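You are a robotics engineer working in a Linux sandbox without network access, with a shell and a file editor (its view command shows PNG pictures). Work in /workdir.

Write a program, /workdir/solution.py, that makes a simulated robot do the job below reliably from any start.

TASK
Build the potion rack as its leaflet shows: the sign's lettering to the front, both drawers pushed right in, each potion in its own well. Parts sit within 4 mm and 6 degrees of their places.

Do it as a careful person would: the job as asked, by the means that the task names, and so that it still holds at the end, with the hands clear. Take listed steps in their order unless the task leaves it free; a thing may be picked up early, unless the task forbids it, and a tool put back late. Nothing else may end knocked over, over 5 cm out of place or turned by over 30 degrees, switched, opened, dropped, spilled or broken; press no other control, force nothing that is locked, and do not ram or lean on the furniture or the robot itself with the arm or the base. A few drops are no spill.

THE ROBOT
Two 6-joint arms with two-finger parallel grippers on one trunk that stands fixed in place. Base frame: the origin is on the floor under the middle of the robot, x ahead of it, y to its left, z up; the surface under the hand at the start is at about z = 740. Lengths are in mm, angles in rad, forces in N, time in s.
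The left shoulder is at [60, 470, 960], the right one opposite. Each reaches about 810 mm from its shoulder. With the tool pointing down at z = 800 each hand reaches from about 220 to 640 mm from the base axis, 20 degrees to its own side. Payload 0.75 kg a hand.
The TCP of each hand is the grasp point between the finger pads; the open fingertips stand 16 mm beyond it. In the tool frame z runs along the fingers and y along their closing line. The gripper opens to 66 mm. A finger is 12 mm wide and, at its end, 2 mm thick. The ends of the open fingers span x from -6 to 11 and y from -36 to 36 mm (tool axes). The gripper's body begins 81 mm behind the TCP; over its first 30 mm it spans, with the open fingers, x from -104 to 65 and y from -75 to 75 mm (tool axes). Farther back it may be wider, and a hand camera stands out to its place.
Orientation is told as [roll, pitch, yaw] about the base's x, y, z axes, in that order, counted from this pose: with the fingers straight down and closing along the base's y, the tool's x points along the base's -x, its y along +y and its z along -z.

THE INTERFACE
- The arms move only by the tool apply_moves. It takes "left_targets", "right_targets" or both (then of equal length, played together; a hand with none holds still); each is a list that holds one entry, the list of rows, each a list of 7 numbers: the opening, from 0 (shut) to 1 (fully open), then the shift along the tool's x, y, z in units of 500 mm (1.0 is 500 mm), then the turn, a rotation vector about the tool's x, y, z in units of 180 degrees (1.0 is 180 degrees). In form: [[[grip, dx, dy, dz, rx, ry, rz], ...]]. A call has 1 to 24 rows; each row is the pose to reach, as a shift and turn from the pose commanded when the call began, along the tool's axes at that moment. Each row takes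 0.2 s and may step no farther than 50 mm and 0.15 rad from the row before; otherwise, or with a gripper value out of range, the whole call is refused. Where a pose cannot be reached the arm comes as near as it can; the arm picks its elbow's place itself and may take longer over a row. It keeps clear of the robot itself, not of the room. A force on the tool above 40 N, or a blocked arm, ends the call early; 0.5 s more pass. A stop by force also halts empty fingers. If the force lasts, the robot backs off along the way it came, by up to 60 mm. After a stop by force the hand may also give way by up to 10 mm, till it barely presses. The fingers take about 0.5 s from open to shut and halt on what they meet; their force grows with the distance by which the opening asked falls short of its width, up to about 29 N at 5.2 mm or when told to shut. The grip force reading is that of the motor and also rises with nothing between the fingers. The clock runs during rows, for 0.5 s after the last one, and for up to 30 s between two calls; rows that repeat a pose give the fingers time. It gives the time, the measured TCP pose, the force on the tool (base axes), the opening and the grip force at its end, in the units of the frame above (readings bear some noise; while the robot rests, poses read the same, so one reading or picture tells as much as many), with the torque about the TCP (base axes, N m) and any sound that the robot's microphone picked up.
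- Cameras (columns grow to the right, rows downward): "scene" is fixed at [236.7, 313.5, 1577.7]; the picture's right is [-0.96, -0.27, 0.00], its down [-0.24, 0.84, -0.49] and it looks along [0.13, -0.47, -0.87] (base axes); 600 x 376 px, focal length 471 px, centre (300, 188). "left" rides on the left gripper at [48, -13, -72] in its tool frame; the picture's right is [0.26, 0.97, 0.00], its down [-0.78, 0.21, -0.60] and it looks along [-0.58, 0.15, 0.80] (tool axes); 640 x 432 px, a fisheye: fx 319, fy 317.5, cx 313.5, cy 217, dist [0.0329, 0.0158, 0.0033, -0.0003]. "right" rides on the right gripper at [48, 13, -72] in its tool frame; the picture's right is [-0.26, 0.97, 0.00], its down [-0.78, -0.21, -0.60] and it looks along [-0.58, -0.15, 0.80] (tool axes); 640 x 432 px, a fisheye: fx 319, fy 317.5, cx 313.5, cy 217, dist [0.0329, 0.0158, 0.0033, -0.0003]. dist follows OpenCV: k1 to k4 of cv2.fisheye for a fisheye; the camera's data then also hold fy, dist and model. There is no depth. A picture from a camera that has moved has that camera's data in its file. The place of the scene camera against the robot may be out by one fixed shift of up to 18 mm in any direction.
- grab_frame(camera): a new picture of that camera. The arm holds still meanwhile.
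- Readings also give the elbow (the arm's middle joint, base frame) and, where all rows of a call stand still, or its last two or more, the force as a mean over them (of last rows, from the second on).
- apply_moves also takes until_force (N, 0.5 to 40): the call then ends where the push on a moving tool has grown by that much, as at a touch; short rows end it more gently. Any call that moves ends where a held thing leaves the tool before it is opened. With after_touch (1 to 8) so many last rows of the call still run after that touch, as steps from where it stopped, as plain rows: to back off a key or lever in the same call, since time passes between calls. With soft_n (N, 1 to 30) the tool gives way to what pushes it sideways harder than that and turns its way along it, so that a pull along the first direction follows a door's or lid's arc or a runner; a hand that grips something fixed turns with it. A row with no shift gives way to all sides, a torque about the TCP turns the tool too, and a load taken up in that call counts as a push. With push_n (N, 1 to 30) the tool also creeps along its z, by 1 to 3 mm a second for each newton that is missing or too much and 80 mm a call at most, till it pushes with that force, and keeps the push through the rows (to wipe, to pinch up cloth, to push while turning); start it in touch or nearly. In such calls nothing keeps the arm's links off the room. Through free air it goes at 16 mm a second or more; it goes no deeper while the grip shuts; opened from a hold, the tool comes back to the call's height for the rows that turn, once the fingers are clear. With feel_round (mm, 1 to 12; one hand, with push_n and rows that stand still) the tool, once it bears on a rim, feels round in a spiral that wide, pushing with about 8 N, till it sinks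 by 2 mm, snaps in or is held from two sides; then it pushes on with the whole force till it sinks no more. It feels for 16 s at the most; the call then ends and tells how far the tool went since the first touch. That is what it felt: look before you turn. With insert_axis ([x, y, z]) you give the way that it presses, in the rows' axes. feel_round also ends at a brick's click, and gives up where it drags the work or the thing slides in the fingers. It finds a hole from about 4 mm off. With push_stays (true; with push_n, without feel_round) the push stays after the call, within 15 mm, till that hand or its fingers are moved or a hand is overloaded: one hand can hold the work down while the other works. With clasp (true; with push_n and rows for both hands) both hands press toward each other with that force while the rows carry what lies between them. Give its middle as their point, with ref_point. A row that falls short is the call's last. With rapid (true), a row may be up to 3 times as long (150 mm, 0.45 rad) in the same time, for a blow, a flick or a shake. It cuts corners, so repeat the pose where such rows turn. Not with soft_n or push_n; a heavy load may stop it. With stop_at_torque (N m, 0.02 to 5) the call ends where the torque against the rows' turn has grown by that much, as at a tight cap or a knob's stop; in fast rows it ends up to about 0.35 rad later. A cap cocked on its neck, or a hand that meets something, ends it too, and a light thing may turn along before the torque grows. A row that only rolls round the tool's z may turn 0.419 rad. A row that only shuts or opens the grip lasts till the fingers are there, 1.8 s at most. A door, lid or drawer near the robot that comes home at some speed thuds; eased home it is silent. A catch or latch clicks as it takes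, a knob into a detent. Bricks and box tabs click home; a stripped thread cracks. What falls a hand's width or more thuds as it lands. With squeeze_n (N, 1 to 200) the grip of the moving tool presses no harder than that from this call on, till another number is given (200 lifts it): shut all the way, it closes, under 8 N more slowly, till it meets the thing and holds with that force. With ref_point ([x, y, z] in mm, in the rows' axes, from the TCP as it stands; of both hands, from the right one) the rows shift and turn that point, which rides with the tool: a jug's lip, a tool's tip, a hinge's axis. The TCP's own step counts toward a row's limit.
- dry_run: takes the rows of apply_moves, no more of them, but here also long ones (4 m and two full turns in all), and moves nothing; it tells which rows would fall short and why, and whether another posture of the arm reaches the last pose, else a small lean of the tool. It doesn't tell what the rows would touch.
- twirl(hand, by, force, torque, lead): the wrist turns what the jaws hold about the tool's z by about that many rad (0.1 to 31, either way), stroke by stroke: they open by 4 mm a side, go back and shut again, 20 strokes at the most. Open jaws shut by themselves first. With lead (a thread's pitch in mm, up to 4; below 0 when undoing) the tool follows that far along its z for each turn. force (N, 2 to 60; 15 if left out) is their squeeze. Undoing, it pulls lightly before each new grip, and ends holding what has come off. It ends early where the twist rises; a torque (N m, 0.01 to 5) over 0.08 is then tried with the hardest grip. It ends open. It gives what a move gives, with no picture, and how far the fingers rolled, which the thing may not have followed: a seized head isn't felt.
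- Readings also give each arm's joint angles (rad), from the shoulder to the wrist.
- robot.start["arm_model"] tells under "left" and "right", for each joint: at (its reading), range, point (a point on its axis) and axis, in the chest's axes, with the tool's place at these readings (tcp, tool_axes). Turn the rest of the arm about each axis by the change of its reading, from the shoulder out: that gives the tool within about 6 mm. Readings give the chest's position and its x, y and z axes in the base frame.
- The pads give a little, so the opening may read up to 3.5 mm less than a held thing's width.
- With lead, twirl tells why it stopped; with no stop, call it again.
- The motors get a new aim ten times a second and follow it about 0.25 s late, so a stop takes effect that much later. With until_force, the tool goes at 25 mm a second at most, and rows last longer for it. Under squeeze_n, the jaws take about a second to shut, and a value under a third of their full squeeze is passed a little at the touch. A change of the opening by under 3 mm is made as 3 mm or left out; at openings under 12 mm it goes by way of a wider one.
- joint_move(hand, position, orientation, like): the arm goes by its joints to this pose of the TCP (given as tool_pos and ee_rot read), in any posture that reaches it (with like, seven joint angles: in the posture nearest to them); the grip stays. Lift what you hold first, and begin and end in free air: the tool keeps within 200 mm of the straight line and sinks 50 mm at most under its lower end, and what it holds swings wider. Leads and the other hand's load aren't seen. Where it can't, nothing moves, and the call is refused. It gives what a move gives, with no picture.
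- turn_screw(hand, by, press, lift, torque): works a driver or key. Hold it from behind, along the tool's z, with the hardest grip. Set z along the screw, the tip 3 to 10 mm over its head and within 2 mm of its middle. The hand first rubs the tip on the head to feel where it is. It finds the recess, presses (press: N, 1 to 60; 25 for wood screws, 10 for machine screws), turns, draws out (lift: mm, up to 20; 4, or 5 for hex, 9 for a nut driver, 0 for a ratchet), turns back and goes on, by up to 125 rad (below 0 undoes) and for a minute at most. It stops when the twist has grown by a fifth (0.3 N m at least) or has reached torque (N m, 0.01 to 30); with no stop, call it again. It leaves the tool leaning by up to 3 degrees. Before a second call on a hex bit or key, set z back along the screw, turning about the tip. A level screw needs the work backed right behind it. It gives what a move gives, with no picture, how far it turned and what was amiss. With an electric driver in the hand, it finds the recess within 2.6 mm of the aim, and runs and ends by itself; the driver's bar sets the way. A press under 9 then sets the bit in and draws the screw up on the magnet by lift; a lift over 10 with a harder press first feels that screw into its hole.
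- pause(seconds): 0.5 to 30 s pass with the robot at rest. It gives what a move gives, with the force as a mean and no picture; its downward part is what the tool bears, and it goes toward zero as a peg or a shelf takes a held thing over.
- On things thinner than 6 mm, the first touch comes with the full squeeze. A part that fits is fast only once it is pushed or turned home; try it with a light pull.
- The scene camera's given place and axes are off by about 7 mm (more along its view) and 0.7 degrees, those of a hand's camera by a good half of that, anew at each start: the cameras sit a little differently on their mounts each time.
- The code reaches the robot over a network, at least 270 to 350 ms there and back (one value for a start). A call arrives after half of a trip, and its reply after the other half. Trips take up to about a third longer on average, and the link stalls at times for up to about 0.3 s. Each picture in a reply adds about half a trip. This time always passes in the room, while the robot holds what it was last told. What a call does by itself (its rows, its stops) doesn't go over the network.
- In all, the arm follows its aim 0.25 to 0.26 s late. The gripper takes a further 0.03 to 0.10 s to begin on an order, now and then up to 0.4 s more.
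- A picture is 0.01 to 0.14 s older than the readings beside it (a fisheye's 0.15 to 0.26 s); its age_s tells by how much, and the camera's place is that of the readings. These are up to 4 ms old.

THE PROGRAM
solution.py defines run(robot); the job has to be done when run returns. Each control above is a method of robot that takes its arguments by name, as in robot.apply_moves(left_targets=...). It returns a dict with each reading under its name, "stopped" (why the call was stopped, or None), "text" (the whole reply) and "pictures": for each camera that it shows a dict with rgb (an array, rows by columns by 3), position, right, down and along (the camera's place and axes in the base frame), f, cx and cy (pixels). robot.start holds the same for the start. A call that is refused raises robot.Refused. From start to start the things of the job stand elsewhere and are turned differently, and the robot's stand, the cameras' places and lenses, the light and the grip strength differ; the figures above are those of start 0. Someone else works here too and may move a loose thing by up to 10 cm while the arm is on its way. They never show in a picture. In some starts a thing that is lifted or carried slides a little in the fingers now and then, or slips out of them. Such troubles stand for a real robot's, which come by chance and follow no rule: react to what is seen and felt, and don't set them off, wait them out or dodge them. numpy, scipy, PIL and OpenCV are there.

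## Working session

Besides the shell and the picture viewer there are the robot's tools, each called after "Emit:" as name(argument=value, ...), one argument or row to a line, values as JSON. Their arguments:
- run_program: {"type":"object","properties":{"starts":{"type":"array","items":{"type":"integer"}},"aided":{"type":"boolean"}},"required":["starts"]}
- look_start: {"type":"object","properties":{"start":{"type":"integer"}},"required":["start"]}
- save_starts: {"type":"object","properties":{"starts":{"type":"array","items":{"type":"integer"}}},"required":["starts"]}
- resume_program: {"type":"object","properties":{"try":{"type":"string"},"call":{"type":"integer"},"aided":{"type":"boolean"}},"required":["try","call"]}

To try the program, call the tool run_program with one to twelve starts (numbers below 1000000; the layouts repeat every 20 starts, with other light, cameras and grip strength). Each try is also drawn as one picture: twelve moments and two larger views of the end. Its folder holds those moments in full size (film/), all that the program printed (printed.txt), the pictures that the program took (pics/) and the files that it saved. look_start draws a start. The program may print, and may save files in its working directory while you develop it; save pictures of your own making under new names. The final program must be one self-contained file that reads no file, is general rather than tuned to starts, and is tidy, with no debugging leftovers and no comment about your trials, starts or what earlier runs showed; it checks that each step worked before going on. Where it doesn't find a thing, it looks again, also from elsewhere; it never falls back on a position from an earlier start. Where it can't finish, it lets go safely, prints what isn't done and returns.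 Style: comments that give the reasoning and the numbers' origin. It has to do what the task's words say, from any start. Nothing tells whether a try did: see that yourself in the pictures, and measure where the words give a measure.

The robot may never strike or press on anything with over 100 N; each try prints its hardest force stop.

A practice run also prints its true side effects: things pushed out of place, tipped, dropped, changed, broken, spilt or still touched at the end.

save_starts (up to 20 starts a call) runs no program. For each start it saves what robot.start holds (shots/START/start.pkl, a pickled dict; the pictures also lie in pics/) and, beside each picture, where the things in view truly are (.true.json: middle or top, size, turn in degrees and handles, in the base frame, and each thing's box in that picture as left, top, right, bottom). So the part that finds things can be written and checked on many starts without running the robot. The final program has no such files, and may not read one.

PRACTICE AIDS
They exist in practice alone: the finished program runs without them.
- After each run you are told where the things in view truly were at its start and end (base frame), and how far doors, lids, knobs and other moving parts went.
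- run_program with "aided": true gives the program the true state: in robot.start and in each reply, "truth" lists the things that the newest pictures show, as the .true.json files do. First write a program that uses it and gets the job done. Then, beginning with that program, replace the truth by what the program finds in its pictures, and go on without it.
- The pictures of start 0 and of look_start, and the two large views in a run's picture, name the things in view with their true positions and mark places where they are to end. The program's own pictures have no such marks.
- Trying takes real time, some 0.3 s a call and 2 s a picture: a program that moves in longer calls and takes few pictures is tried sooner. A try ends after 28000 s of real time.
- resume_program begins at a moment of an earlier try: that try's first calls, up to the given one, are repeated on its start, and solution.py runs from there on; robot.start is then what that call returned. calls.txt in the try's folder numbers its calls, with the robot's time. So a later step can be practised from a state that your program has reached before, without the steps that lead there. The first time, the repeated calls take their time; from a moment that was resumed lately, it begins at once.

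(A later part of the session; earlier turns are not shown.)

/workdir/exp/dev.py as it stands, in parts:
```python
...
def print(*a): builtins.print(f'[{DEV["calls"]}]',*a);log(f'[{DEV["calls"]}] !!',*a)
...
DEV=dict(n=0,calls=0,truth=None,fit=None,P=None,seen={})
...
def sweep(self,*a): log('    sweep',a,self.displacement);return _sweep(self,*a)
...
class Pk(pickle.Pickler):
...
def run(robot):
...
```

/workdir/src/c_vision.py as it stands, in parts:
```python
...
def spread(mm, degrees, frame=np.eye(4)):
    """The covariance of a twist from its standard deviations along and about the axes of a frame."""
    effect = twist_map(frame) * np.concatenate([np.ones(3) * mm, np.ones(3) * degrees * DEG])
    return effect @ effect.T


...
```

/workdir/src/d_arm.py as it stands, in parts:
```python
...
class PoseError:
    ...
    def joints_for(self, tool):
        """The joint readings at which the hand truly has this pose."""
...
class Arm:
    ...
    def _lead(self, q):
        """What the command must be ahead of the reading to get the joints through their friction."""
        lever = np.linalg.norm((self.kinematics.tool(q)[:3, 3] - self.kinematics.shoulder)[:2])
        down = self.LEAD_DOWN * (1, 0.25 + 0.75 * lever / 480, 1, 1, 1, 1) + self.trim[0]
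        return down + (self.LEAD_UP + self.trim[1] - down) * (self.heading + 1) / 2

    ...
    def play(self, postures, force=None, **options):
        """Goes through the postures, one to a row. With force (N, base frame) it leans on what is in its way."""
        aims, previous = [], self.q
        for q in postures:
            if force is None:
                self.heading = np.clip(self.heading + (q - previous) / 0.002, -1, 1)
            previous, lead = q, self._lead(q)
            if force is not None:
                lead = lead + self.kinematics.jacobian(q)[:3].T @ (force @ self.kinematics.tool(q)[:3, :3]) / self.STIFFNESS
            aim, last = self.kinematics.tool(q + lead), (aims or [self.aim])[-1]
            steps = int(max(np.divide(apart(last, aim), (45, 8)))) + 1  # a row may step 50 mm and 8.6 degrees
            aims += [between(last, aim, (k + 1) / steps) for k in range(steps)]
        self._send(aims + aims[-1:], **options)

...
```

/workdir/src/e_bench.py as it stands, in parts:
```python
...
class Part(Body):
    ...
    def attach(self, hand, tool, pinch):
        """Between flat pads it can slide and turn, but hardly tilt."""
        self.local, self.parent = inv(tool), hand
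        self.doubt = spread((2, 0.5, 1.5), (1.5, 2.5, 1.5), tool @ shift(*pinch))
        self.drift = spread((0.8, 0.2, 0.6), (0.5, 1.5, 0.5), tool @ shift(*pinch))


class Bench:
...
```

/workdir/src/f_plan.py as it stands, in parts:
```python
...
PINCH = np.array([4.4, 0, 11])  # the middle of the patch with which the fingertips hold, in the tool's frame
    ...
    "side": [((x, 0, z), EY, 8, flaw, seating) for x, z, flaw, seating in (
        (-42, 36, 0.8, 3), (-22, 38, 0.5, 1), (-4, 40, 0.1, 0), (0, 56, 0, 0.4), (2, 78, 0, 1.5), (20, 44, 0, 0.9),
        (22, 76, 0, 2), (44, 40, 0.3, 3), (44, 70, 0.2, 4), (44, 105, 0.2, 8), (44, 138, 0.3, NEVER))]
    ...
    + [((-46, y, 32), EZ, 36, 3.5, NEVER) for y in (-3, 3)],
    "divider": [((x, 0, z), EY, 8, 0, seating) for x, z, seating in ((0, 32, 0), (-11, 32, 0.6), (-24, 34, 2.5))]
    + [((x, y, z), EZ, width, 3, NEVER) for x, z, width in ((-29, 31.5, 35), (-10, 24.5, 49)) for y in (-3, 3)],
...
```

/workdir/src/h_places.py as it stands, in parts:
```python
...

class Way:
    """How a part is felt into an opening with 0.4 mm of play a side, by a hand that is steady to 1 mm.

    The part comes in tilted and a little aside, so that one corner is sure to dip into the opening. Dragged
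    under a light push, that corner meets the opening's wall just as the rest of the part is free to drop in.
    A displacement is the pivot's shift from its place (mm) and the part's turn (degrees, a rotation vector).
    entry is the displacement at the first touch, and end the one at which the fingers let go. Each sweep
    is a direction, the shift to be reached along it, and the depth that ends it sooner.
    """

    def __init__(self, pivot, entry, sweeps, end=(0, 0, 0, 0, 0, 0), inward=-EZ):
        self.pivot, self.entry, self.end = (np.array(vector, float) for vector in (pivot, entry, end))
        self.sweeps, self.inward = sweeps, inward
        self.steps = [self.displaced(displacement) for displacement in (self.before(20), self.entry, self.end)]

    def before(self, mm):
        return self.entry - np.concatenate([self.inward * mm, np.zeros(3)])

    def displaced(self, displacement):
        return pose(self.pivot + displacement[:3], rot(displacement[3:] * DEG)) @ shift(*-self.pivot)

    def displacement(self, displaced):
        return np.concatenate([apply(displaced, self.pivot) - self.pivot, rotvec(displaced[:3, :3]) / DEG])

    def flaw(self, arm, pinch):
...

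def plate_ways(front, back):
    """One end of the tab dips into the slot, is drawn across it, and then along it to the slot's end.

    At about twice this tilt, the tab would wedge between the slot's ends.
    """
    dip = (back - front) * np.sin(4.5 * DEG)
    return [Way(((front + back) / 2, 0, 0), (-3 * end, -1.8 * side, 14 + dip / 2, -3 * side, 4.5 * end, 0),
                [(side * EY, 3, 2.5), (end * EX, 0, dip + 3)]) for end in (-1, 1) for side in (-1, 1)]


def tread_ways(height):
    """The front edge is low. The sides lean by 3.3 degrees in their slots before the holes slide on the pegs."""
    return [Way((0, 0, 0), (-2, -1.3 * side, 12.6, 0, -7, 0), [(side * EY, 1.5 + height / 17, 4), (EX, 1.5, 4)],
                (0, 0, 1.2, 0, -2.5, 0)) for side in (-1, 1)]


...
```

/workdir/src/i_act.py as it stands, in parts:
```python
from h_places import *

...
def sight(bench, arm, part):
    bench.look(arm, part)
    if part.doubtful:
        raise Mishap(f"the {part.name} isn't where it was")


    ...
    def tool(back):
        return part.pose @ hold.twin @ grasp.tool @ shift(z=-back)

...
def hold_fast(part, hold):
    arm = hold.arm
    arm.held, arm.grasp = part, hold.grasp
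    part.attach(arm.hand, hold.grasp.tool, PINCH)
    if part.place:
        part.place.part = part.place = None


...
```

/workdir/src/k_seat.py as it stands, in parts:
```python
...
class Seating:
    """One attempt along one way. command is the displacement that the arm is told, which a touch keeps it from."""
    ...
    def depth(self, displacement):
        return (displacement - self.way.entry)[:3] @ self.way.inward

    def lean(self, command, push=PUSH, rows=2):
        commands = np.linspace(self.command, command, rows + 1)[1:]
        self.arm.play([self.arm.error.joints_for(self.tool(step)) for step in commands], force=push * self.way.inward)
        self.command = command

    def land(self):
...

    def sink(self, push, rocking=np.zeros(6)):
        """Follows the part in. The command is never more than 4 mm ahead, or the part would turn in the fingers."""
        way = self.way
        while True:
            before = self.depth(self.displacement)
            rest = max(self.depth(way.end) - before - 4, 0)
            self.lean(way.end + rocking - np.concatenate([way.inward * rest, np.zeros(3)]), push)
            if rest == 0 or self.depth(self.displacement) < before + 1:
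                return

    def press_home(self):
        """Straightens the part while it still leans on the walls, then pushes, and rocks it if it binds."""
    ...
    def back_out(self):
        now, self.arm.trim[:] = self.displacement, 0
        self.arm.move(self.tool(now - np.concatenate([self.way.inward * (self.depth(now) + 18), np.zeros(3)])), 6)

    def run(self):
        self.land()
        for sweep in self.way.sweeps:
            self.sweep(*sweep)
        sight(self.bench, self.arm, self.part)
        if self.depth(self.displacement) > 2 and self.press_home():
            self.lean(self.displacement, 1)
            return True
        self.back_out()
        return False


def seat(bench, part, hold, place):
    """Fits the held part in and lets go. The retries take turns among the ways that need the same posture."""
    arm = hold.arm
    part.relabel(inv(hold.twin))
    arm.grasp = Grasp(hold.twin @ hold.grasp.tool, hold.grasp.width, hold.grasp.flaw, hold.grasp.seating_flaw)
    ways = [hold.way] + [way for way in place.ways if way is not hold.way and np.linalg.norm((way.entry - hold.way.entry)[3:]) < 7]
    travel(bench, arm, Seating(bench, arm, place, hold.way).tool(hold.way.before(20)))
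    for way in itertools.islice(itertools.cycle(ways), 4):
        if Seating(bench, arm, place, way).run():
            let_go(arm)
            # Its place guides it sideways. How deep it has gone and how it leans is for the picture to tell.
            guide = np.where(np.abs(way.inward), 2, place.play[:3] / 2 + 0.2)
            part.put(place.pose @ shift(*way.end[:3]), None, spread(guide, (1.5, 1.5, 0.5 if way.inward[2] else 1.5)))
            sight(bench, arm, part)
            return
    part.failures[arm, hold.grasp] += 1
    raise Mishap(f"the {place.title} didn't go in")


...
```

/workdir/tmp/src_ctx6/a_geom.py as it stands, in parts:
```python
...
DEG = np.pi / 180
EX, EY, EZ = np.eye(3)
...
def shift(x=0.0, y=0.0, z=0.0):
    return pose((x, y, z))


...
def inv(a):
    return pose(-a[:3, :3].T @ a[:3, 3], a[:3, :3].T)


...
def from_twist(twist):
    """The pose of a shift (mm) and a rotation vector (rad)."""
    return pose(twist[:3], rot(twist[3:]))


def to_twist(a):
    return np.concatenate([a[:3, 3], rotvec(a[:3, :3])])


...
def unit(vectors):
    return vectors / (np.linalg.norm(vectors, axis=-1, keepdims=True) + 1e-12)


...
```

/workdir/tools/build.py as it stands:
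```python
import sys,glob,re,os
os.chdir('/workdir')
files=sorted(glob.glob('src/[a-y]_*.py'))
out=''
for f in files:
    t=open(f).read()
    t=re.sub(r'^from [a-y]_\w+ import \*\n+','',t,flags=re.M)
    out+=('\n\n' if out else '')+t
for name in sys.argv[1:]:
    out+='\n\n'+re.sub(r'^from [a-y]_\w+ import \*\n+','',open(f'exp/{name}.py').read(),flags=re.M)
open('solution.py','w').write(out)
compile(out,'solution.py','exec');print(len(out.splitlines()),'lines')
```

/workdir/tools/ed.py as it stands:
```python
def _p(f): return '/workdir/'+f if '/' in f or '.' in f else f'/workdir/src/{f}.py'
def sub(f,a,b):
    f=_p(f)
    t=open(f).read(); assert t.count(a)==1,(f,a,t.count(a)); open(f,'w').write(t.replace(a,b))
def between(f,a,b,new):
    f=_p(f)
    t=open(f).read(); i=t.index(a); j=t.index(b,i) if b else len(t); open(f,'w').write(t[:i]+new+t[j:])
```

```bash
cd /workdir && cp -r src tmp/src_ctx7 && ./py - <<'E'
from ed import *
between('h_places','class Way:','    def before(self, mm):','''class Way:
    """How a part is felt into an opening with 0.4 mm of play a side, by a hand that is steady to 1 mm.

    The part comes in tilted and a little aside, so that one corner is sure to dip into the opening. Dragged
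    under a light push, that corner meets the opening's wall just as the rest of the part is free to drop in.
    A displacement is the pivot's shift from its place (mm) and the part's turn (degrees, a rotation vector).
    entry is the displacement at the first touch, and end the one at which the fingers let go. Each sweep
    is a direction, the shift to be reached along it, and the depth that ends it sooner. swing is the
    direction of one more sweep that is made without the push.
    """

    def __init__(self, pivot, entry, sweeps, end=(0, 0, 0, 0, 0, 0), inward=-EZ, swing=None):
        self.pivot, self.entry, self.end = (np.array(vector, float) for vector in (pivot, entry, end))
        self.sweeps, self.inward, self.swing = sweeps, inward, swing
        self.steps = [self.displaced(displacement) for displacement in (self.before(20), self.entry, self.end)]

''')
between('h_places','def plate_ways(front, back):','def tread_ways','''def plate_ways(front, back):
    """One end of the tab dips into the slot, is drawn across it, and then along it to the slot's end.

    The other end is 9.5 mm higher, which keeps it off the rim meanwhile: there it would stick.
    """
    tilt = np.arcsin(9.5 / (back - front)) / DEG
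    return [Way((x, 0, 0), (-4 * end, -1.8 * side, 14, -3 * side, tilt * end, 0), [(side * EY, 3, 4)], swing=end * EX)
            for x, end in ((front, -1), (back, 1)) for side in (-1, 1)]


''')
sub('k_seat','''    def sink(self, push, rocking=np.zeros(6)):''','''    def swing_in(self, depth):
        """With the pivot hanging this deep, draws the part to the end of its slot and straightens it there."""
        way = self.way
        self.command = self.displacement
        self.command[2] = way.entry[2] - depth
        while (self.command - self.displacement)[:3] @ way.swing < 2.5 and self.displacement[:3] @ way.swing < 3:
            self.lean(self.command + np.concatenate([1.5 * way.swing, np.zeros(3)]), None)
        self.lean(np.concatenate([self.command[:3], way.end[3:]]), None, rows=8)

    def sink(self, push, rocking=np.zeros(6)):''')
sub('k_seat','''        self.arm.play([self.arm.error.joints_for(self.tool(step)) for step in commands], force=push * self.way.inward)''',
'''        self.arm.play([self.arm.error.joints_for(self.tool(step)) for step in commands], force=push and push * self.way.inward)''')
between('k_seat','    def run(self):','def seat(bench','''    def run(self):
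        self.land()
        # The arm's give makes the first touch read 2 mm deep. More than that means that the part is held higher than seen.
        excess = np.clip(self.depth(self.displacement) - 2, 0, 3)
        for direction, goal, deep_enough in self.way.sweeps:
            self.sweep(direction, goal, deep_enough + excess)
        self.lean(self.command)
        sight(self.bench, self.arm, self.part)
        if self.depth(self.displacement) > 3:
            if self.way.swing is not None:
                self.swing_in(4.5 + excess / 2)
            if self.press_home():
                self.lean(self.displacement, 1)
                return True
        self.back_out()
        return False


''')
# measured in-plane grasp
sub('e_bench','''        self.doubt = spread((2, 0.5, 1.5), (1.5, 2.5, 1.5), tool @ shift(*pinch))
        self.drift = spread((0.8, 0.2, 0.6), (0.5, 1.5, 0.5), tool @ shift(*pinch))''','''        self.doubt = spread((1, 0.5, 0.8), (1.5, 1.2, 1.5), tool @ shift(*pinch))
        self.drift = spread((0.5, 0.2, 0.3), (0.4, 0.8, 0.4), tool @ shift(*pinch))''')
sub('i_act','''    arm = hold.arm
    arm.held, arm.grasp = part, hold.grasp
    part.attach(arm.hand, hold.grasp.tool, PINCH)
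''','''    """The pads square the part up. What the hand missed its aim by in their plane remains."""
    arm, pinch = hold.arm, hold.grasp.tool @ shift(*PINCH)
    arm.held, arm.grasp = part, hold.grasp
    missed = to_twist(inv(part.pose @ hold.twin @ pinch) @ arm.hand.pose @ shift(*PINCH)) * (1, 0, 1, 0, 1, 0)
    part.attach(arm.hand, pinch @ from_twist(missed) @ shift(*-PINCH), PINCH)
''')
E
grep -n "heavy" src/h_places.py
cat >> exp/dev.py <<'E'
_blook=Bench.look
def blook(self,arm,part=None,picture=None):
    if part is not None and part.parent is arm.hand:
        picture=picture or self.picture(arm)
        with open(f'snap{DEV["calls"]}.pkl','wb') as f: Pk(f).dump((self,DEV['truth'],DEV['P']))
    return _blook(self,arm,part,picture)
Bench.look=blook
E
cat > exp/plates.py <<'E'
_steps=leaflet_steps
def leaflet_steps(p): return _steps(p)[:2]
def inspect(b,places): return []
_srun=Seating.run
REP=collections.Counter()
def srun(self):
    ok=_srun(self);REP[self.place.title]+=1
    builtins.print(self.place.title,'OK' if ok else 'FAIL',end='; ')
    if ok and REP[self.place.title]<3:
        self.back_out();return False
    return ok
Seating.run=srun
E
./py tools/build.py dev plates
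```

```text
35:        A drag toward the arm's shoulder turns that joint's friction round, and the light push gets heavy."""
37:        heavy = np.mean([1 - direction @ outward for direction, *_ in self.sweeps])
38:        return (np.linalg.norm(np.cross(pinch - self.pivot, self.inward)) / 60) ** 2 + heavy
2573 lines
```

```bash
cd /workdir && ./py - <<'E'
from ed import *
sub('f_plan','(-22, 38, 0.5, 1)','(-22, 38, 0.3, 0.2)')
sub('f_plan','(-11, 32, 0.6), (-24, 34, 2.5)','(-11, 32, 0.2), (-24, 34, 2.5)')
E
./py tools/build.py dev plates
```

```text
2573 lines
```

Emit:
run_program(
  starts=[24,33,26],
  aided=true,
)

```text
start 24: the program ran to its end; ended at 641 s after 404 calls; force stops 0; side effects: none; picture: runs/026_start24/film.png
truly, at the start (base frame, mm): stepped side middle [568.0, 326.0, 831.0], turned 0.0 degrees; bottle tread middle [428.0, 295.0, 756.0], turned -90.0 degrees; herb drawer middle [472.0, -101.0, 766.0], turned -80.0 degrees; stepped side middle [508.0, 314.0, 831.0], turned -180.0 degrees; bottle tread middle [327.0, 231.0, 756.0], turned -112.0 degrees; herb drawer middle [472.0, -198.0, 766.0], turned -105.0 degrees; drawer divider middle [538.0, 218.0, 773.0], turned -90.0 degrees; potions sign middle [571.0, -152.0, 769.0], turned -90.0 degrees; red potion middle [378.0, -177.0, 774.0], turned -90.0 degrees; yellow potion middle [371.0, -81.0, 774.0], turned -24.0 degrees; blue potion middle [353.0, -233.0, 774.0], turned -90.0 degrees; green potion middle [334.0, -124.0, 774.0], turned -76.0 degrees; potion rack plinth middle [478.0, 70.0, 764.0], turned -90.0 degrees; potion rack board middle [453.0, 70.0, 750.0], turned -90.0 degrees
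truly, at the end (base frame, mm): stepped side middle [482.0, 139.0, 837.0], turned -90.0 degrees; bottle tread middle [426.0, 297.0, 756.0], turned -90.0 degrees; herb drawer middle [470.0, -99.0, 766.0], turned -80.0 degrees; stepped side middle [481.0, 6.0, 837.0], turned -90.0 degrees; bottle tread middle [325.0, 233.0, 756.0], turned -112.0 degrees; herb drawer middle [470.0, -196.0, 766.0], turned -105.0 degrees; drawer divider middle [462.0, 73.0, 780.0], turned -90.0 degrees; potions sign middle [569.0, -150.0, 769.0], turned -90.0 degrees; red potion middle [376.0, -175.0, 774.0], turned -90.0 degrees; yellow potion middle [369.0, -79.0, 774.0], turned -24.0 degrees; blue potion middle [351.0, -231.0, 774.0], turned -90.0 degrees; green potion middle [332.0, -122.0, 774.0], turned -76.0 degrees; tea towel middle [598.0, -403.0, 760.0], its own corners [[591.0, -536.0, 741.0], [657.0, -421.0, 742.0], [541.0, -298.0, 741.0], [570.0, -488.0, 759.0]], 23% lying open
right side OK; [74] the side has slid in the fingers
right side OK; right side OK; left side OK; left side OK; left side OK; [307]     seating divider -> False [-2.2  1.5 29.7  0.2  0.4  0.9]
divider FAIL; [311] the divider has slid in the fingers
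[368]     seating divider -> False [-0.6  0.3 30.1 -0.4 -0.1  0.3]
divider FAIL; divider OK; [404] the rack is built
[404] real 375 s

start 33: the program ran to its end; ended at 841 s after 574 calls; force stops 0; side effects: none; picture: runs/026_start33/film.png
truly, at the start (base frame, mm): stepped side middle [518.0, 326.0, 831.0], turned 0.0 degrees; bottle tread middle [378.0, 295.0, 756.0], turned -90.0 degrees; herb drawer middle [422.0, -101.0, 766.0], turned -80.0 degrees; stepped side middle [458.0, 314.0, 831.0], turned -180.0 degrees; bottle tread middle [311.0, 315.0, 756.0], turned -93.0 degrees; herb drawer middle [422.0, -198.0, 766.0], turned -105.0 degrees; drawer divider middle [488.0, 218.0, 773.0], turned -90.0 degrees; potions sign middle [521.0, -152.0, 769.0], turned -90.0 degrees; red potion middle [328.0, -177.0, 774.0], turned -90.0 degrees; yellow potion middle [328.0, -65.0, 774.0], turned -90.0 degrees; blue potion middle [285.0, -247.0, 774.0], turned -62.0 degrees; green potion middle [303.0, -121.0, 774.0], turned -90.0 degrees; potion rack plinth middle [428.0, 70.0, 764.0], turned -90.0 degrees; potion rack board middle [403.0, 70.0, 750.0], turned -90.0 degrees; potion rack leaflet middle [727.0, 52.0, 873.0], turned -81.0 degrees
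truly, at the end (base frame, mm): stepped side middle [429.0, 141.0, 837.0], turned -90.0 degrees; bottle tread middle [375.0, 299.0, 756.0], turned -90.0 degrees; herb drawer middle [418.0, -97.0, 766.0], turned -80.0 degrees; stepped side middle [429.0, 9.0, 837.0], turned -90.0 degrees; bottle tread middle [308.0, 319.0, 756.0], turned -93.0 degrees; herb drawer middle [418.0, -195.0, 766.0], turned -105.0 degrees; drawer divider middle [411.0, 75.0, 780.0], turned -90.0 degrees; potions sign middle [517.0, -148.0, 769.0], turned -90.0 degrees; red potion middle [324.0, -173.0, 774.0], turned -90.0 degrees; yellow potion middle [324.0, -61.0, 774.0], turned -90.0 degrees; blue potion middle [281.0, -243.0, 774.0], turned -62.0 degrees; green potion middle [299.0, -117.0, 774.0], turned -90.0 degrees; tea towel middle [548.0, -403.0, 760.0], its own corners [[541.0, -535.0, 741.0], [607.0, -421.0, 742.0], [491.0, -298.0, 741.0], [521.0, -487.0, 759.0]], 23% lying open
left side OK; left side OK; [130] the side has slid in the fingers
right side OK; right side OK; [210] the side has slid in the fingers
[259]     seating right side -> False [-1.3  4.9 28.   0.4 -0.7  0.5]
right side FAIL; right side OK; left side OK; [385]     seating divider -> False [-1.2 -2.3 31.3 -0.7 -0.2 -0.2]
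divider FAIL; [439]     seating divider -> False [-1.4 -2.7 30.3 -0.6 -0.4  0.3]
divider FAIL; [489]     seating divider -> False [-1.3 -0.7 31.6 -0.6  0.4  0.8]
divider FAIL; [491] the divider has slid in the fingers
[542]     seating divider -> False [-0.8 -2.4 31.  -1.  -0.  -0.1]
divider FAIL; divider OK; [574] the rack is built
[574] real 493 s

start 26: the program ran to its end; ended at 758 s after 466 calls; force stops 0; side effects: none; picture: runs/026_start26/film.png
truly, at the start (base frame, mm): stepped side middle [618.0, 276.0, 831.0], turned 0.0 degrees; bottle tread middle [478.0, 245.0, 756.0], turned -90.0 degrees; herb drawer middle [522.0, -151.0, 766.0], turned -80.0 degrees; stepped side middle [558.0, 264.0, 831.0], turned -180.0 degrees; bottle tread middle [397.0, 217.0, 756.0], turned 98.0 degrees; herb drawer middle [522.0, -248.0, 766.0], turned -105.0 degrees; drawer divider middle [588.0, 168.0, 773.0], turned -90.0 degrees; potions sign middle [621.0, -202.0, 769.0], turned -90.0 degrees; red potion middle [428.0, -227.0, 774.0], turned -90.0 degrees; yellow potion middle [411.0, -115.0, 774.0], turned 18.0 degrees; blue potion middle [418.0, -268.0, 774.0], turned -179.0 degrees; green potion middle [403.0, -171.0, 774.0], turned -90.0 degrees; potion rack board middle [503.0, 20.0, 750.0], turned -90.0 degrees; potion rack plinth middle [528.0, 20.0, 764.0], turned -90.0 degrees
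truly, at the end (base frame, mm): stepped side middle [531.0, -45.0, 837.0], turned -90.0 degrees; bottle tread middle [476.0, 246.0, 756.0], turned -90.0 degrees; herb drawer middle [519.0, -150.0, 766.0], turned -80.0 degrees; stepped side middle [531.0, 87.0, 837.0], turned -90.0 degrees; bottle tread middle [395.0, 218.0, 756.0], turned 97.0 degrees; herb drawer middle [520.0, -248.0, 766.0], turned -105.0 degrees; drawer divider middle [512.0, 22.0, 780.0], turned -90.0 degrees; potions sign middle [619.0, -201.0, 769.0], turned -90.0 degrees; red potion middle [426.0, -226.0, 774.0], turned -90.0 degrees; yellow potion middle [409.0, -114.0, 774.0], turned 18.0 degrees; blue potion middle [416.0, -267.0, 774.0], turned -179.0 degrees; green potion middle [401.0, -170.0, 774.0], turned -90.0 degrees; tea towel middle [648.0, -453.0, 760.0], its own corners [[641.0, -586.0, 741.0], [707.0, -471.0, 742.0], [591.0, -348.0, 741.0], [620.0, -538.0, 759.0]], 23% lying open
[71]     seating left side -> False [-1.7  0.3 29.4 -0.4  0.2  0.4]
left side FAIL; [125]     seating left side -> False [-0.2  2.6 29.4 -0.5  0.7  0.2]
left side FAIL; [127] the side has slid in the fingers
[178]     seating left side -> False [-1.8 -3.3 31.2 -0.7 -0.2  0.4]
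left side FAIL; left side OK; [296]     seating right side -> False [-2.1 -2.7 29.1  0.1  0.8 -0.1]
right side FAIL; right side OK; right side OK; divider OK; divider OK; [425] the divider has slid in the fingers
divider OK; [466] the rack is built
[466] real 420 s
```

```bash
cd /workdir && awk '/seat divider/{f=1} f' runs/026_start33/log.txt | cut -c1-190 | sed 's/  */ /g' | head -75
```

```text
[337] seat divider L 3.1 p[-24 0 34] z[ 7 -0 -7] cam[-7 0 -7] str444 pivot[-22. 0. 0.] entry[ 4. 1.8 14. 3. -12.5 0. ]
 look341 l marks=248,0.96 hand[-1.2 -1.3 1. 0. 0.1 0.1] divider=43,0.95 w=6.8 slid[1.1 1. ] at[ -9.9 0.6 41.3 3.2 -12.1 -0.1] err[ 1. -0.8 0.2]
 look343 l marks=230,0.93 hand[ 0.1 -0.1 0.1 0.1 0. -0. ] divider=44,0.89 w=6.8 slid[1.1 1. ] at[-10. 1.3 29.8 3. -12.2 -0. ] err[ 0.8 -1. 0.7]
 lean345 cmd[ 4. 1.8 14. 3. -12.5 0. ] now[ 3.7 1.2 13.1 2.9 -12.7 -0.1] F[0.6 0.5 5.1] depth 0.9
 sweep (array([-0., -1., -0.]), 3, np.float64(4.0)) [ 3.7 1.2 13.1 2.9 -12.7 -0.1]
 lean346 cmd[ 4. -0.2 13.1 3. -12.5 0. ] now[ 1.9 0.6 9.9 3.3 -12.6 -0.5] F[0.3 0. 2.1] depth 4.1
 lean347 cmd[ 4. -0.2 9.9 3. -12.5 0. ] now[ 1.9 0.9 7.3 3.4 -12.6 -0.4] F[0.3 1.1 3. ] depth 6.7
 look348 l marks=152,0.98 hand[-0. -0.1 0.2 -0. 0. -0.1] divider=29,0.76 w=6.8 slid[1.4 0.8] at[-11.7 0.3 17.9 3.1 -12.4 -0.5] err[1. 0. 0.8]
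 lean349 cmd[ 0.3 0.6 9.5 3.1 -12.4 -0.5] now[ 0.8 0.8 10.1 2.9 -12.3 -0.3] F[ 5.8 -7.5 -4.3] depth 3.9
 lean350 cmd[ -1.2 0.6 9.5 3.1 -12.4 -0.5] now[ 0.8 0.9 10.5 2.7 -12.6 -0.4] F[ 4.6 -5. -0.5] depth 3.5
 lean351 cmd[ -2.7 0.6 9.5 3.1 -12.4 -0.5] now[ 0.7 1. 11.1 2.8 -12.7 -0.3] F[ 5.8 -3.5 -1. ] depth 2.9
 lean352 cmd[-2.7 0.6 9.5 0. 0. 0. ] now[-0.2 0.8 10.8 0.1 -0.2 0.3] F[ 1.2 1.1 -2.5] depth 3.2
 lean353 cmd[-2.7 0.6 9.5 0. 0. 0. ] now[-0.4 0.5 10.9 -0.3 0.1 0.6] F[ 1.5 -0.5 -2.2] depth 3.1
 lean354 cmd[0. 0. 6.9 0. 0. 0. ] now[ 0.2 0.2 10.9 -0.4 0.2 0.5] F[-1.7 2.7 0. ] depth 3.1
 look355 l marks=170,0.96 hand[-0.7 -0.5 -0.1 -0.1 -0. -0. ] divider=24,0.92 w=6.8 slid[1.5 0.8] at[-12.5 -0.1 17.4 -0.6 0.1 0.5] err[ 0.6 -0.8 -0.1]
 lean356 cmd[2. 0. 7.4 1.5 0. 0. ] now[ 4.3 -4.3 17.7 0. -0.1 0.2] F[-1.5 3. 0.6] depth -3.7
 lean357 cmd[-2. 0. 13.7 -1.5 0. 0. ] now[-0.1 -3.1 14. -1.8 0.2 0.1] F[ 2.2 -3.5 -1.1] depth -0.0
 lean358 cmd[-2. 0. 10. -1.5 0. 0. ] now[ 0.2 -3.8 14.3 -2.2 0. 0.3] F[ 1.3 -2.9 -0.7] depth -0.3
 lean359 cmd[ 0. 0. 10.3 0. 0. 0. ] now[ 0.5 -1.6 15.5 -1. 0.2 0.1] F[-0.7 2.9 -0.9] depth -1.5
 lean360 cmd[ 0. 2. 11.5 0. 1.5 0. ] now[-0.4 -0. 14.2 -0.4 1.3 -0.2] F[-0.9 -1.4 0.9] depth -0.2
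 lean361 cmd[ 0. 2. 10.2 0. 1.5 0. ] now[-0.4 -0.3 14.3 -0.6 1.5 0.2] F[-0.9 0.7 0.1] depth -0.3
 lean362 cmd[ 0. -2. 10.3 0. -1.5 0. ] now[ 2.5 -8.1 22.4 -1.9 -1.5 0. ] F[-0.5 0.7 0.1] depth -8.4
 lean363 cmd[ 0. 0. 18.4 0. 0. 0. ] now[ 0.2 -1.8 17.7 -0.4 0.3 0.1] F[ 1. -1.9 -2.1] depth -3.7
 lean364 cmd[ 0. 0. 13.7 0. 0. 0. ] now[ 0.6 -2.8 18.4 -0.8 0.2 0.2] F[ 0. -1.5 -0.6] depth -4.4
 look365 l marks=207,0.94 hand[ 0.4 1. -0.1 0.2 0. 0.1] divider=44,0.91 w=6.8 slid[1.4 1.5] at[-12.1 -1.6 24.5 -0.5 -0.5 -0.1] err[ 0.7 0.5 -0. ]
 lean366 cmd[ 2. 0. 14.3 1.5 0. 0. ] now[ 1.8 -3.3 22.1 0.2 0.2 0.2] F[-1.5 3.9 -0.2] depth -8.1
 lean367 cmd[-2. 0. 18.1 -1.5 0. 0. ] now[-2. -1.3 14.1 -1.5 0.5 0.5] F[ 2. -3.6 -1. ] depth -0.1
 lean368 cmd[-2. 0. 10.1 -1.5 0. 0. ] now[-0.5 -3.5 15. -2.4 0.2 0.5] F[ 0.7 -2.2 -0.3] depth -1.0
 lean369 cmd[ 0. 0. 11. 0. 0. 0.] now[ 0.3 -1.1 16.3 -1. 0.4 0.1] F[ 0.7 2.4 -0.2] depth -2.3
 lean370 cmd[ 0. 2. 12.3 0. 1.5 0. ] now[-0.6 0.6 14.5 -0.2 1.6 -0.2] F[-2. 0.8 0.2] depth -0.5
 lean371 cmd[ 0. 2. 10.5 0. 1.5 0. ] now[-0.5 0.4 14.7 -0.3 1.7 -0.1] F[0. 0.3 0. ] depth -0.7
 lean372 cmd[ 0. -2. 10.7 0. -1.5 0. ] now[ 2.3 -7.4 22.6 -1.9 -1.4 0.2] F[0.7 0.6 1. ] depth -8.6
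 lean373 cmd[ 0. 0. 18.6 0. 0. 0. ] now[-0.4 -1.3 18. -0.4 0.4 0.1] F[-0.6 0.1 -1. ] depth -4.0
 lean374 cmd[ 0. 0. 14. 0. 0. 0.] now[ 0.1 -1.9 18.6 -0.7 0.3 0.2] F[-0.5 0.3 0.1] depth -4.6
 look375 l marks=202,0.95 hand[ 0.2 0.1 0. 0. -0. -0. ] divider=42,0.90 w=6.8 slid[1.2 1.8] at[-12.7 -1.7 24.4 -0.6 0.1 0.2] err[0.3 0.6 0.9]
 lean376 cmd[ 2. 0. 14.4 1.5 0. 0. ] now[-0.3 -1.1 18.7 0.5 0.5 0. ] F[-1.4 2.9 0.6] depth -4.7
 lean377 cmd[-2. 0. 14.7 -1.5 0. 0. ] now[-2. -1.1 13.8 -1.5 0.5 0.3] F[ 0.3 -1.8 5. ] depth 0.2
 lean378 cmd[-2. 0. 9.8 -1.5 0. 0. ] now[-1.1 -1.6 13.8 -2. 0.3 0.4] F[-2.3 0.3 6.3] depth 0.2
 lean379 cmd[0. 0. 9.8 0. 0. 0. ] now[-0.9 -0.5 14. -1.3 0.5 0.3] F[-2.2 4.2 1.4] depth -0.0
 lean380 cmd[ 0. 2. 10. 0. 1.5 0. ] now[-0.9 -0.2 13.4 -0.4 1.4 -0.3] F[-1.9 -0.4 8.7] depth 0.6
 lean381 cmd[ 0. -2. 9.4 0. -1.5 0. ] now[ 1.3 -5.9 16.4 -1.7 -0.9 0.1] F[-0.1 0.7 0.9] depth -2.4
 lean382 cmd[ 0. 0. 12.4 0. 0. 0. ] now[-1.4 -2.8 13.9 -0.4 0.1 -0.4] F[-0.6 -0.2 5.3] depth 0.1
 lean383 cmd[0. 0. 9.9 0. 0. 0. ] now[-1.4 -2.8 13.9 -0.5 0.2 -0.3] F[-0.5 -1.1 3.6] depth 0.1
 look384 l marks=181,0.96 hand[ 0.1 0.1 -0.3 0. 0. -0. ] divider=44,0.91 w=6.8 slid[1.4 2.2] at[-14.4 -3. 20.1 -0.6 -0.2 -0.5] err[0.5 0.2 0.6]
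[385] !! seating divider -> False [-1.2 -2.3 31.3 -0.7 -0.2 -0.2]
 look387 l marks=258,0.94 hand[-0.1 -0. 0.3 0.1 0.1 0.1] divider=43,0.95 w=6.8 slid[1.4 2.5] at[-10.1 -1.1 44. -2.7 -12.5 0. ] err[0.6 0. 0.9]
 look389 l marks=210,0.95 hand[-0.3 -0.1 0.1 0.1 0. -0. ] divider=39,0.87 w=6.8 slid[1.4 2.3] at[-11.5 -1.7 29.3 -2.9 -11.9 0. ] err[0.4 0.6 0.3]
 lean393 cmd[ 4. -1.8 14. -3. -12.5 0. ] now[ 5.3 -4.1 14. -3.3 -12.6 0.4] F[0.7 0.5 2.5] depth 0.0
 sweep (array([0., 1., 0.]), 3, np.float64(4.0)) [ 5.3 -4.1 14. -3.3 -12.6 0.4]
 lean394 cmd[ 4. 0.2 14. -3. -12.5 0. ] now[ 5.5 -4.1 13.8 -3.2 -12.8 -0. ] F[ 0.5 -1.2 4.2] depth 0.2
 lean395 cmd[ 4. 2.2 13.8 -3. -12.5 0. ] now[ 5.6 -3.7 13.7 -3.2 -13.1 -0.3] F[ 0.6 -3.6 7.1] depth 0.3
 lean396 cmd[ 4. 4.2 13.7 -3. -12.5 0. ] now[ 5.5 -2.8 13.7 -3.2 -13.2 -0.7] F[ 1.8 -5.9 5.9] depth 0.3
 lean397 cmd[ 4. 6.2 13.7 -3. -12.5 0. ] now[ 5.2 -1.6 13.8 -3.3 -13.2 -0.7] F[ 1.7 -4.6 7.1] depth 0.2
 lean398 cmd[ 4. 8.2 13.7 -3. -12.5 0. ] now[ 3.3 1.7 10.2 -3.4 -12.6 -0.4] F[ 0.2 -5.9 -0.1] depth 3.8
 lean399 cmd[ 4. 10.2 10.2 -3. -12.5 0. ] now[ 3.2 1.6 9.9 -3.8 -12.8 -0.3] F[ 1.6 -6.6 1.4] depth 4.1
 lean400 cmd[ 4. 4.8 9.9 -3. -12.5 0. ] now[ 2.7 1.6 8.9 -3.7 -12.5 -0.2] F[-0.3 -0.7 2.2] depth 5.1
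 look401 l marks=173,0.83 hand[ 0.3 -1.1 0.3 -0.2 0. -0.1] divider=31,0.87 w=6.8 slid[1.4 2.3] at[-10.8 0.6 19.4 -3.6 -12.5 0.1] err[0.9 0.2 0.3]
 lean402 cmd[ 1.2 0.4 9.5 -3.6 -12.5 0.1] now[ 1.7 0. 8.3 -3.8 -12.4 0.3] F[ 1.7 -3.4 -3.1] depth 5.7
 lean403 cmd[ -0.3 0.4 9.5 -3.6 -12.5 0.1] now[ 0.9 0.6 10.3 -3.7 -12.7 0.2] F[ 4.9 -6.8 -3.4] depth 3.7
 lean404 cmd[ -1.8 0.4 9.5 -3.6 -12.5 0.1] now[ 0.5 0.7 10.9 -3.7 -12.7 0.2] F[ 6.3 -5.4 -4.4] depth 3.1
 lean405 cmd[ -3.3 0.4 9.5 -3.6 -12.5 0.1] now[ 0.2 0.8 11.4 -4. -12.8 0.5] F[ 8.3 -7.4 -5.3] depth 2.6
 lean406 cmd[-3.3 0.4 9.5 0. 0. 0. ] now[-1.3 0.9 10.1 -0.3 -0.2 -0. ] F[ 2.1 -2. -3.5] depth 3.9
 lean407 cmd[-3.3 0.4 9.5 0. 0. 0. ] now[-1.2 0.7 10.9 -0.4 -0.1 0.1] F[ 1.2 0.3 -2. ] depth 3.1
 lean408 cmd[0. 0. 6.9 0. 0. 0. ] now[ 1.7 -2.7 14.3 -0.9 -0.1 0.2] F[-1.6 2.4 0. ] depth -0.3
 look409 l marks=192,0.96 hand[-1.2 -0.1 0. 0.2 0.1 0.1] divider=43,0.84 w=6.8 slid[1.6 3.3] at[-9.8 -2.6 21.4 -0.6 -1. -0.1] err[ 0.8 0.6 -0.1]
 lean410 cmd[ 2. 0. 11. 1.5 0. 0. ] now[ 1.5 -3.1 16.6 0.3 -0. -0.2] F[-1.1 1.9 -0.8] depth -2.6
 lean411 cmd[-2. 0. 12.6 -1.5 0. 0. ] now[ 0.5 -3.7 14.3 -1.9 -0.2 0. ] F[ 1.7 -3.7 0.4] depth -0.3
 lean412 cmd[-2. 0. 10.3 -1.5 0. 0. ] now[ 0.2 -3.6 14.4 -2.1 0. 0.1] F[ 0.2 -1.1 0.4] depth -0.4
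 lean413 cmd[ 0. 0. 10.4 0. 0. 0. ] now[ 1.3 -2.6 16.8 -1.2 -0.1 0.1] F[-0.6 2.8 0.5] depth -2.8
 lean414 cmd[ 0. 2. 12.8 0. 1.5 0. ] now[-0.4 0.3 14. -0.4 1.6 -0.2] F[ 1.2 -0.4 0. ] depth -0.0
 lean415 cmd[ 0. 2. 10. 0. 1.5 0. ] now[-0.4 -0.1 14.2 -0.6 1.7 0.1] F[-0.7 0.1 -0.7] depth -0.2
 lean416 cmd[ 0. -2. 10.2 0. -1.5 0. ] now[ 3.1 -8. 22.7 -1.9 -1.8 0.1] F[ 1.5 -0.7 0.8] depth -8.7
 lean417 cmd[ 0. 0. 18.7 0. 0. 0. ] now[-1.2 -2.2 17.6 -0.4 0.2 0. ] F[-0.7 -0.5 -2.2] depth -3.6
 lean418 cmd[ 0. 0. 13.6 0. 0. 0. ] now[-0.4 -2.9 18.7 -0.7 -0.1 0.1] F[ 1.3 -1.1 -0.6] depth -4.7
 look419 l marks=198,0.93 hand[ 0.3 0.1 0.4 -0.1 0. -0. ] divider=42,0.93 w=6.8 slid[1.7 3.5] at[-13.3 -2.6 24.2 -0.8 -0.2 0.3] err[ 0.6 0.7 -0.3]
```

```bash
cd /workdir && ./py - <<'E'
from ed import *
sub('d_arm','''            if force is None:
                self.heading = np.clip(self.heading + (q - previous) / 0.002, -1, 1)
            previous, lead = q, self._lead(q)
            if force is not None:
                lead = lead + self.kinematics.jacobian(q)[:3].T @ (force @ self.kinematics.tool(q)[:3, :3]) / self.STIFFNESS
            aim, last = self.kinematics.tool(q + lead), (aims or [self.aim])[-1]
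''','''            motion, load, previous = q - previous, 0, q
            if force is not None:
                # The joints are kept on the point of going where it pushes, whatever else they do meanwhile.
                jacobian, push = self.kinematics.jacobian(q), np.append(force @ self.kinematics.tool(q)[:3, :3], np.zeros(3))
                motion, load = np.linalg.solve(jacobian, 10 * unit(push)), jacobian.T @ push / self.STIFFNESS
            self.heading = np.clip(self.heading + motion / 0.002, -1, 1)
            aim, last = self.kinematics.tool(q + self._lead(q) + load), (aims or [self.aim])[-1]
''')
E
./py tools/build.py dev plates; grep -n "force=" src/*.py
```

```text
2574 lines
src/d_arm.py:156:    def play(self, postures, force=None, **options):
src/i_act.py:136:    arm.play(postures[-1:], force=-2 * EZ)
src/i_act.py:145:        arm.move(shift(z=BOARD_LEVEL - arm.hand.pose[2, 3]) @ arm.hand.pose, 4, until_force=8)
src/k_seat.py:30:        self.arm.play([self.arm.error.joints_for(self.tool(step)) for step in commands], force=push and push * self.way.inward)
src/k_seat.py:153:    arm.play(postures[-1:] * 2, force=3 * place.pose[:3, 0])
```

Emit:
run_program(
  starts=[24,33,26],
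  aided=true,
)

```text
start 24: the program ran to its end; ended at 475 s after 281 calls; force stops 0; side effects: none; picture: runs/027_start24/film.png
truly, at the start (base frame, mm): stepped side middle [568.0, 326.0, 831.0], turned 0.0 degrees; bottle tread middle [428.0, 295.0, 756.0], turned -90.0 degrees; herb drawer middle [472.0, -101.0, 766.0], turned -80.0 degrees; stepped side middle [508.0, 314.0, 831.0], turned -180.0 degrees; bottle tread middle [327.0, 231.0, 756.0], turned -112.0 degrees; herb drawer middle [472.0, -198.0, 766.0], turned -105.0 degrees; drawer divider middle [538.0, 218.0, 773.0], turned -90.0 degrees; potions sign middle [571.0, -152.0, 769.0], turned -90.0 degrees; red potion middle [378.0, -177.0, 774.0], turned -90.0 degrees; yellow potion middle [371.0, -81.0, 774.0], turned -24.0 degrees; blue potion middle [353.0, -233.0, 774.0], turned -90.0 degrees; green potion middle [334.0, -124.0, 774.0], turned -76.0 degrees; potion rack plinth middle [478.0, 70.0, 764.0], turned -90.0 degrees; potion rack board middle [453.0, 70.0, 750.0], turned -90.0 degrees
truly, at the end (base frame, mm): stepped side middle [482.0, 138.0, 837.0], turned -90.0 degrees; bottle tread middle [427.0, 296.0, 756.0], turned -90.0 degrees; herb drawer middle [470.0, -100.0, 766.0], turned -80.0 degrees; stepped side middle [482.0, 6.0, 837.0], turned -90.0 degrees; bottle tread middle [326.0, 232.0, 756.0], turned -112.0 degrees; herb drawer middle [470.0, -197.0, 766.0], turned -105.0 degrees; drawer divider middle [462.0, 72.0, 780.0], turned -90.0 degrees; potions sign middle [570.0, -151.0, 769.0], turned -90.0 degrees; red potion middle [377.0, -176.0, 774.0], turned -90.0 degrees; yellow potion middle [370.0, -80.0, 774.0], turned -24.0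 degrees; blue potion middle [352.0, -232.0, 774.0], turned -90.0 degrees; green potion middle [333.0, -123.0, 774.0], turned -76.0 degrees; tea towel middle [598.0, -403.0, 760.0], its own corners [[591.0, -536.0, 741.0], [657.0, -421.0, 742.0], [541.0, -298.0, 741.0], [570.0, -488.0, 759.0]], 23% lying open
[63]     seating right side -> False [ 2.3 -0.1 28.  -0.1 -0.5 -0.3]
right side FAIL; right side OK; right side OK; left side OK; left side OK; left side OK; divider OK; divider OK; divider OK; [281] the rack is built
[281] real 271 s

start 33: the program ran to its end; ended at 462 s after 282 calls; force stops 0; side effects: none; picture: runs/027_start33/film.png
truly, at the start (base frame, mm): stepped side middle [518.0, 326.0, 831.0], turned 0.0 degrees; bottle tread middle [378.0, 295.0, 756.0], turned -90.0 degrees; herb drawer middle [422.0, -101.0, 766.0], turned -80.0 degrees; stepped side middle [458.0, 314.0, 831.0], turned -180.0 degrees; bottle tread middle [311.0, 315.0, 756.0], turned -93.0 degrees; herb drawer middle [422.0, -198.0, 766.0], turned -105.0 degrees; drawer divider middle [488.0, 218.0, 773.0], turned -90.0 degrees; potions sign middle [521.0, -152.0, 769.0], turned -90.0 degrees; red potion middle [328.0, -177.0, 774.0], turned -90.0 degrees; yellow potion middle [328.0, -65.0, 774.0], turned -90.0 degrees; blue potion middle [285.0, -247.0, 774.0], turned -62.0 degrees; green potion middle [303.0, -121.0, 774.0], turned -90.0 degrees; potion rack plinth middle [428.0, 70.0, 764.0], turned -90.0 degrees; potion rack board middle [403.0, 70.0, 750.0], turned -90.0 degrees; potion rack leaflet middle [727.0, 52.0, 873.0], turned -81.0 degrees
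truly, at the end (base frame, mm): stepped side middle [431.0, 7.0, 837.0], turned -90.0 degrees; bottle tread middle [376.0, 298.0, 756.0], turned -90.0 degrees; herb drawer middle [419.0, -99.0, 766.0], turned -80.0 degrees; stepped side middle [431.0, 139.0, 837.0], turned -90.0 degrees; bottle tread middle [309.0, 318.0, 756.0], turned -93.0 degrees; herb drawer middle [419.0, -196.0, 766.0], turned -105.0 degrees; drawer divider middle [413.0, 73.0, 780.0], turned -90.0 degrees; potions sign middle [519.0, -150.0, 769.0], turned -90.0 degrees; red potion middle [326.0, -175.0, 774.0], turned -90.0 degrees; yellow potion middle [326.0, -62.0, 774.0], turned -90.0 degrees; blue potion middle [283.0, -245.0, 774.0], turned -62.0 degrees; green potion middle [301.0, -119.0, 774.0], turned -90.0 degrees; tea towel middle [548.0, -403.0, 760.0], its own corners [[541.0, -535.0, 741.0], [607.0, -421.0, 742.0], [491.0, -298.0, 741.0], [521.0, -487.0, 759.0]], 23% lying open
left side OK; left side OK; left side OK; right side OK; right side OK; [163] the side has slid in the fingers
right side OK; divider OK; divider OK; divider OK; [282] the rack is built
[282] real 260 s

start 26: the program ran to its end; ended at 585 s after 332 calls; force stops 0; side effects: none; picture: runs/027_start26/film.png
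truly, at the start (base frame, mm): stepped side middle [618.0, 276.0, 831.0], turned 0.0 degrees; bottle tread middle [478.0, 245.0, 756.0], turned -90.0 degrees; herb drawer middle [522.0, -151.0, 766.0], turned -80.0 degrees; stepped side middle [558.0, 264.0, 831.0], turned -180.0 degrees; bottle tread middle [397.0, 217.0, 756.0], turned 98.0 degrees; herb drawer middle [522.0, -248.0, 766.0], turned -105.0 degrees; drawer divider middle [588.0, 168.0, 773.0], turned -90.0 degrees; potions sign middle [621.0, -202.0, 769.0], turned -90.0 degrees; red potion middle [428.0, -227.0, 774.0], turned -90.0 degrees; yellow potion middle [411.0, -115.0, 774.0], turned 18.0 degrees; blue potion middle [418.0, -268.0, 774.0], turned -179.0 degrees; green potion middle [403.0, -171.0, 774.0], turned -90.0 degrees; potion rack board middle [503.0, 20.0, 750.0], turned -90.0 degrees; potion rack plinth middle [528.0, 20.0, 764.0], turned -90.0 degrees
truly, at the end (base frame, mm): stepped side middle [528.0, -45.0, 837.0], turned -90.0 degrees; bottle tread middle [474.0, 246.0, 756.0], turned -90.0 degrees; herb drawer middle [516.0, -150.0, 766.0], turned -80.0 degrees; stepped side middle [529.0, 87.0, 837.0], turned -90.0 degrees; bottle tread middle [393.0, 218.0, 756.0], turned 97.0 degrees; herb drawer middle [516.0, -247.0, 766.0], turned -105.0 degrees; drawer divider middle [509.0, 21.0, 780.0], turned -90.0 degrees; potions sign middle [615.0, -201.0, 769.0], turned -90.0 degrees; red potion middle [423.0, -226.0, 774.0], turned -90.0 degrees; yellow potion middle [406.0, -114.0, 774.0], turned 18.0 degrees; blue potion middle [413.0, -267.0, 774.0], turned -179.0 degrees; green potion middle [398.0, -170.0, 774.0], turned -90.0 degrees; tea towel middle [648.0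, -453.0, 760.0], its own corners [[641.0, -586.0, 741.0], [707.0, -471.0, 742.0], [591.0, -348.0, 741.0], [620.0, -538.0, 759.0]], 23% lying open
left side OK; left side OK; left side OK; right side OK; right side OK; right side OK; divider OK; divider OK; divider OK; divider OK; [332] the rack is built
[332] real 312 s
```

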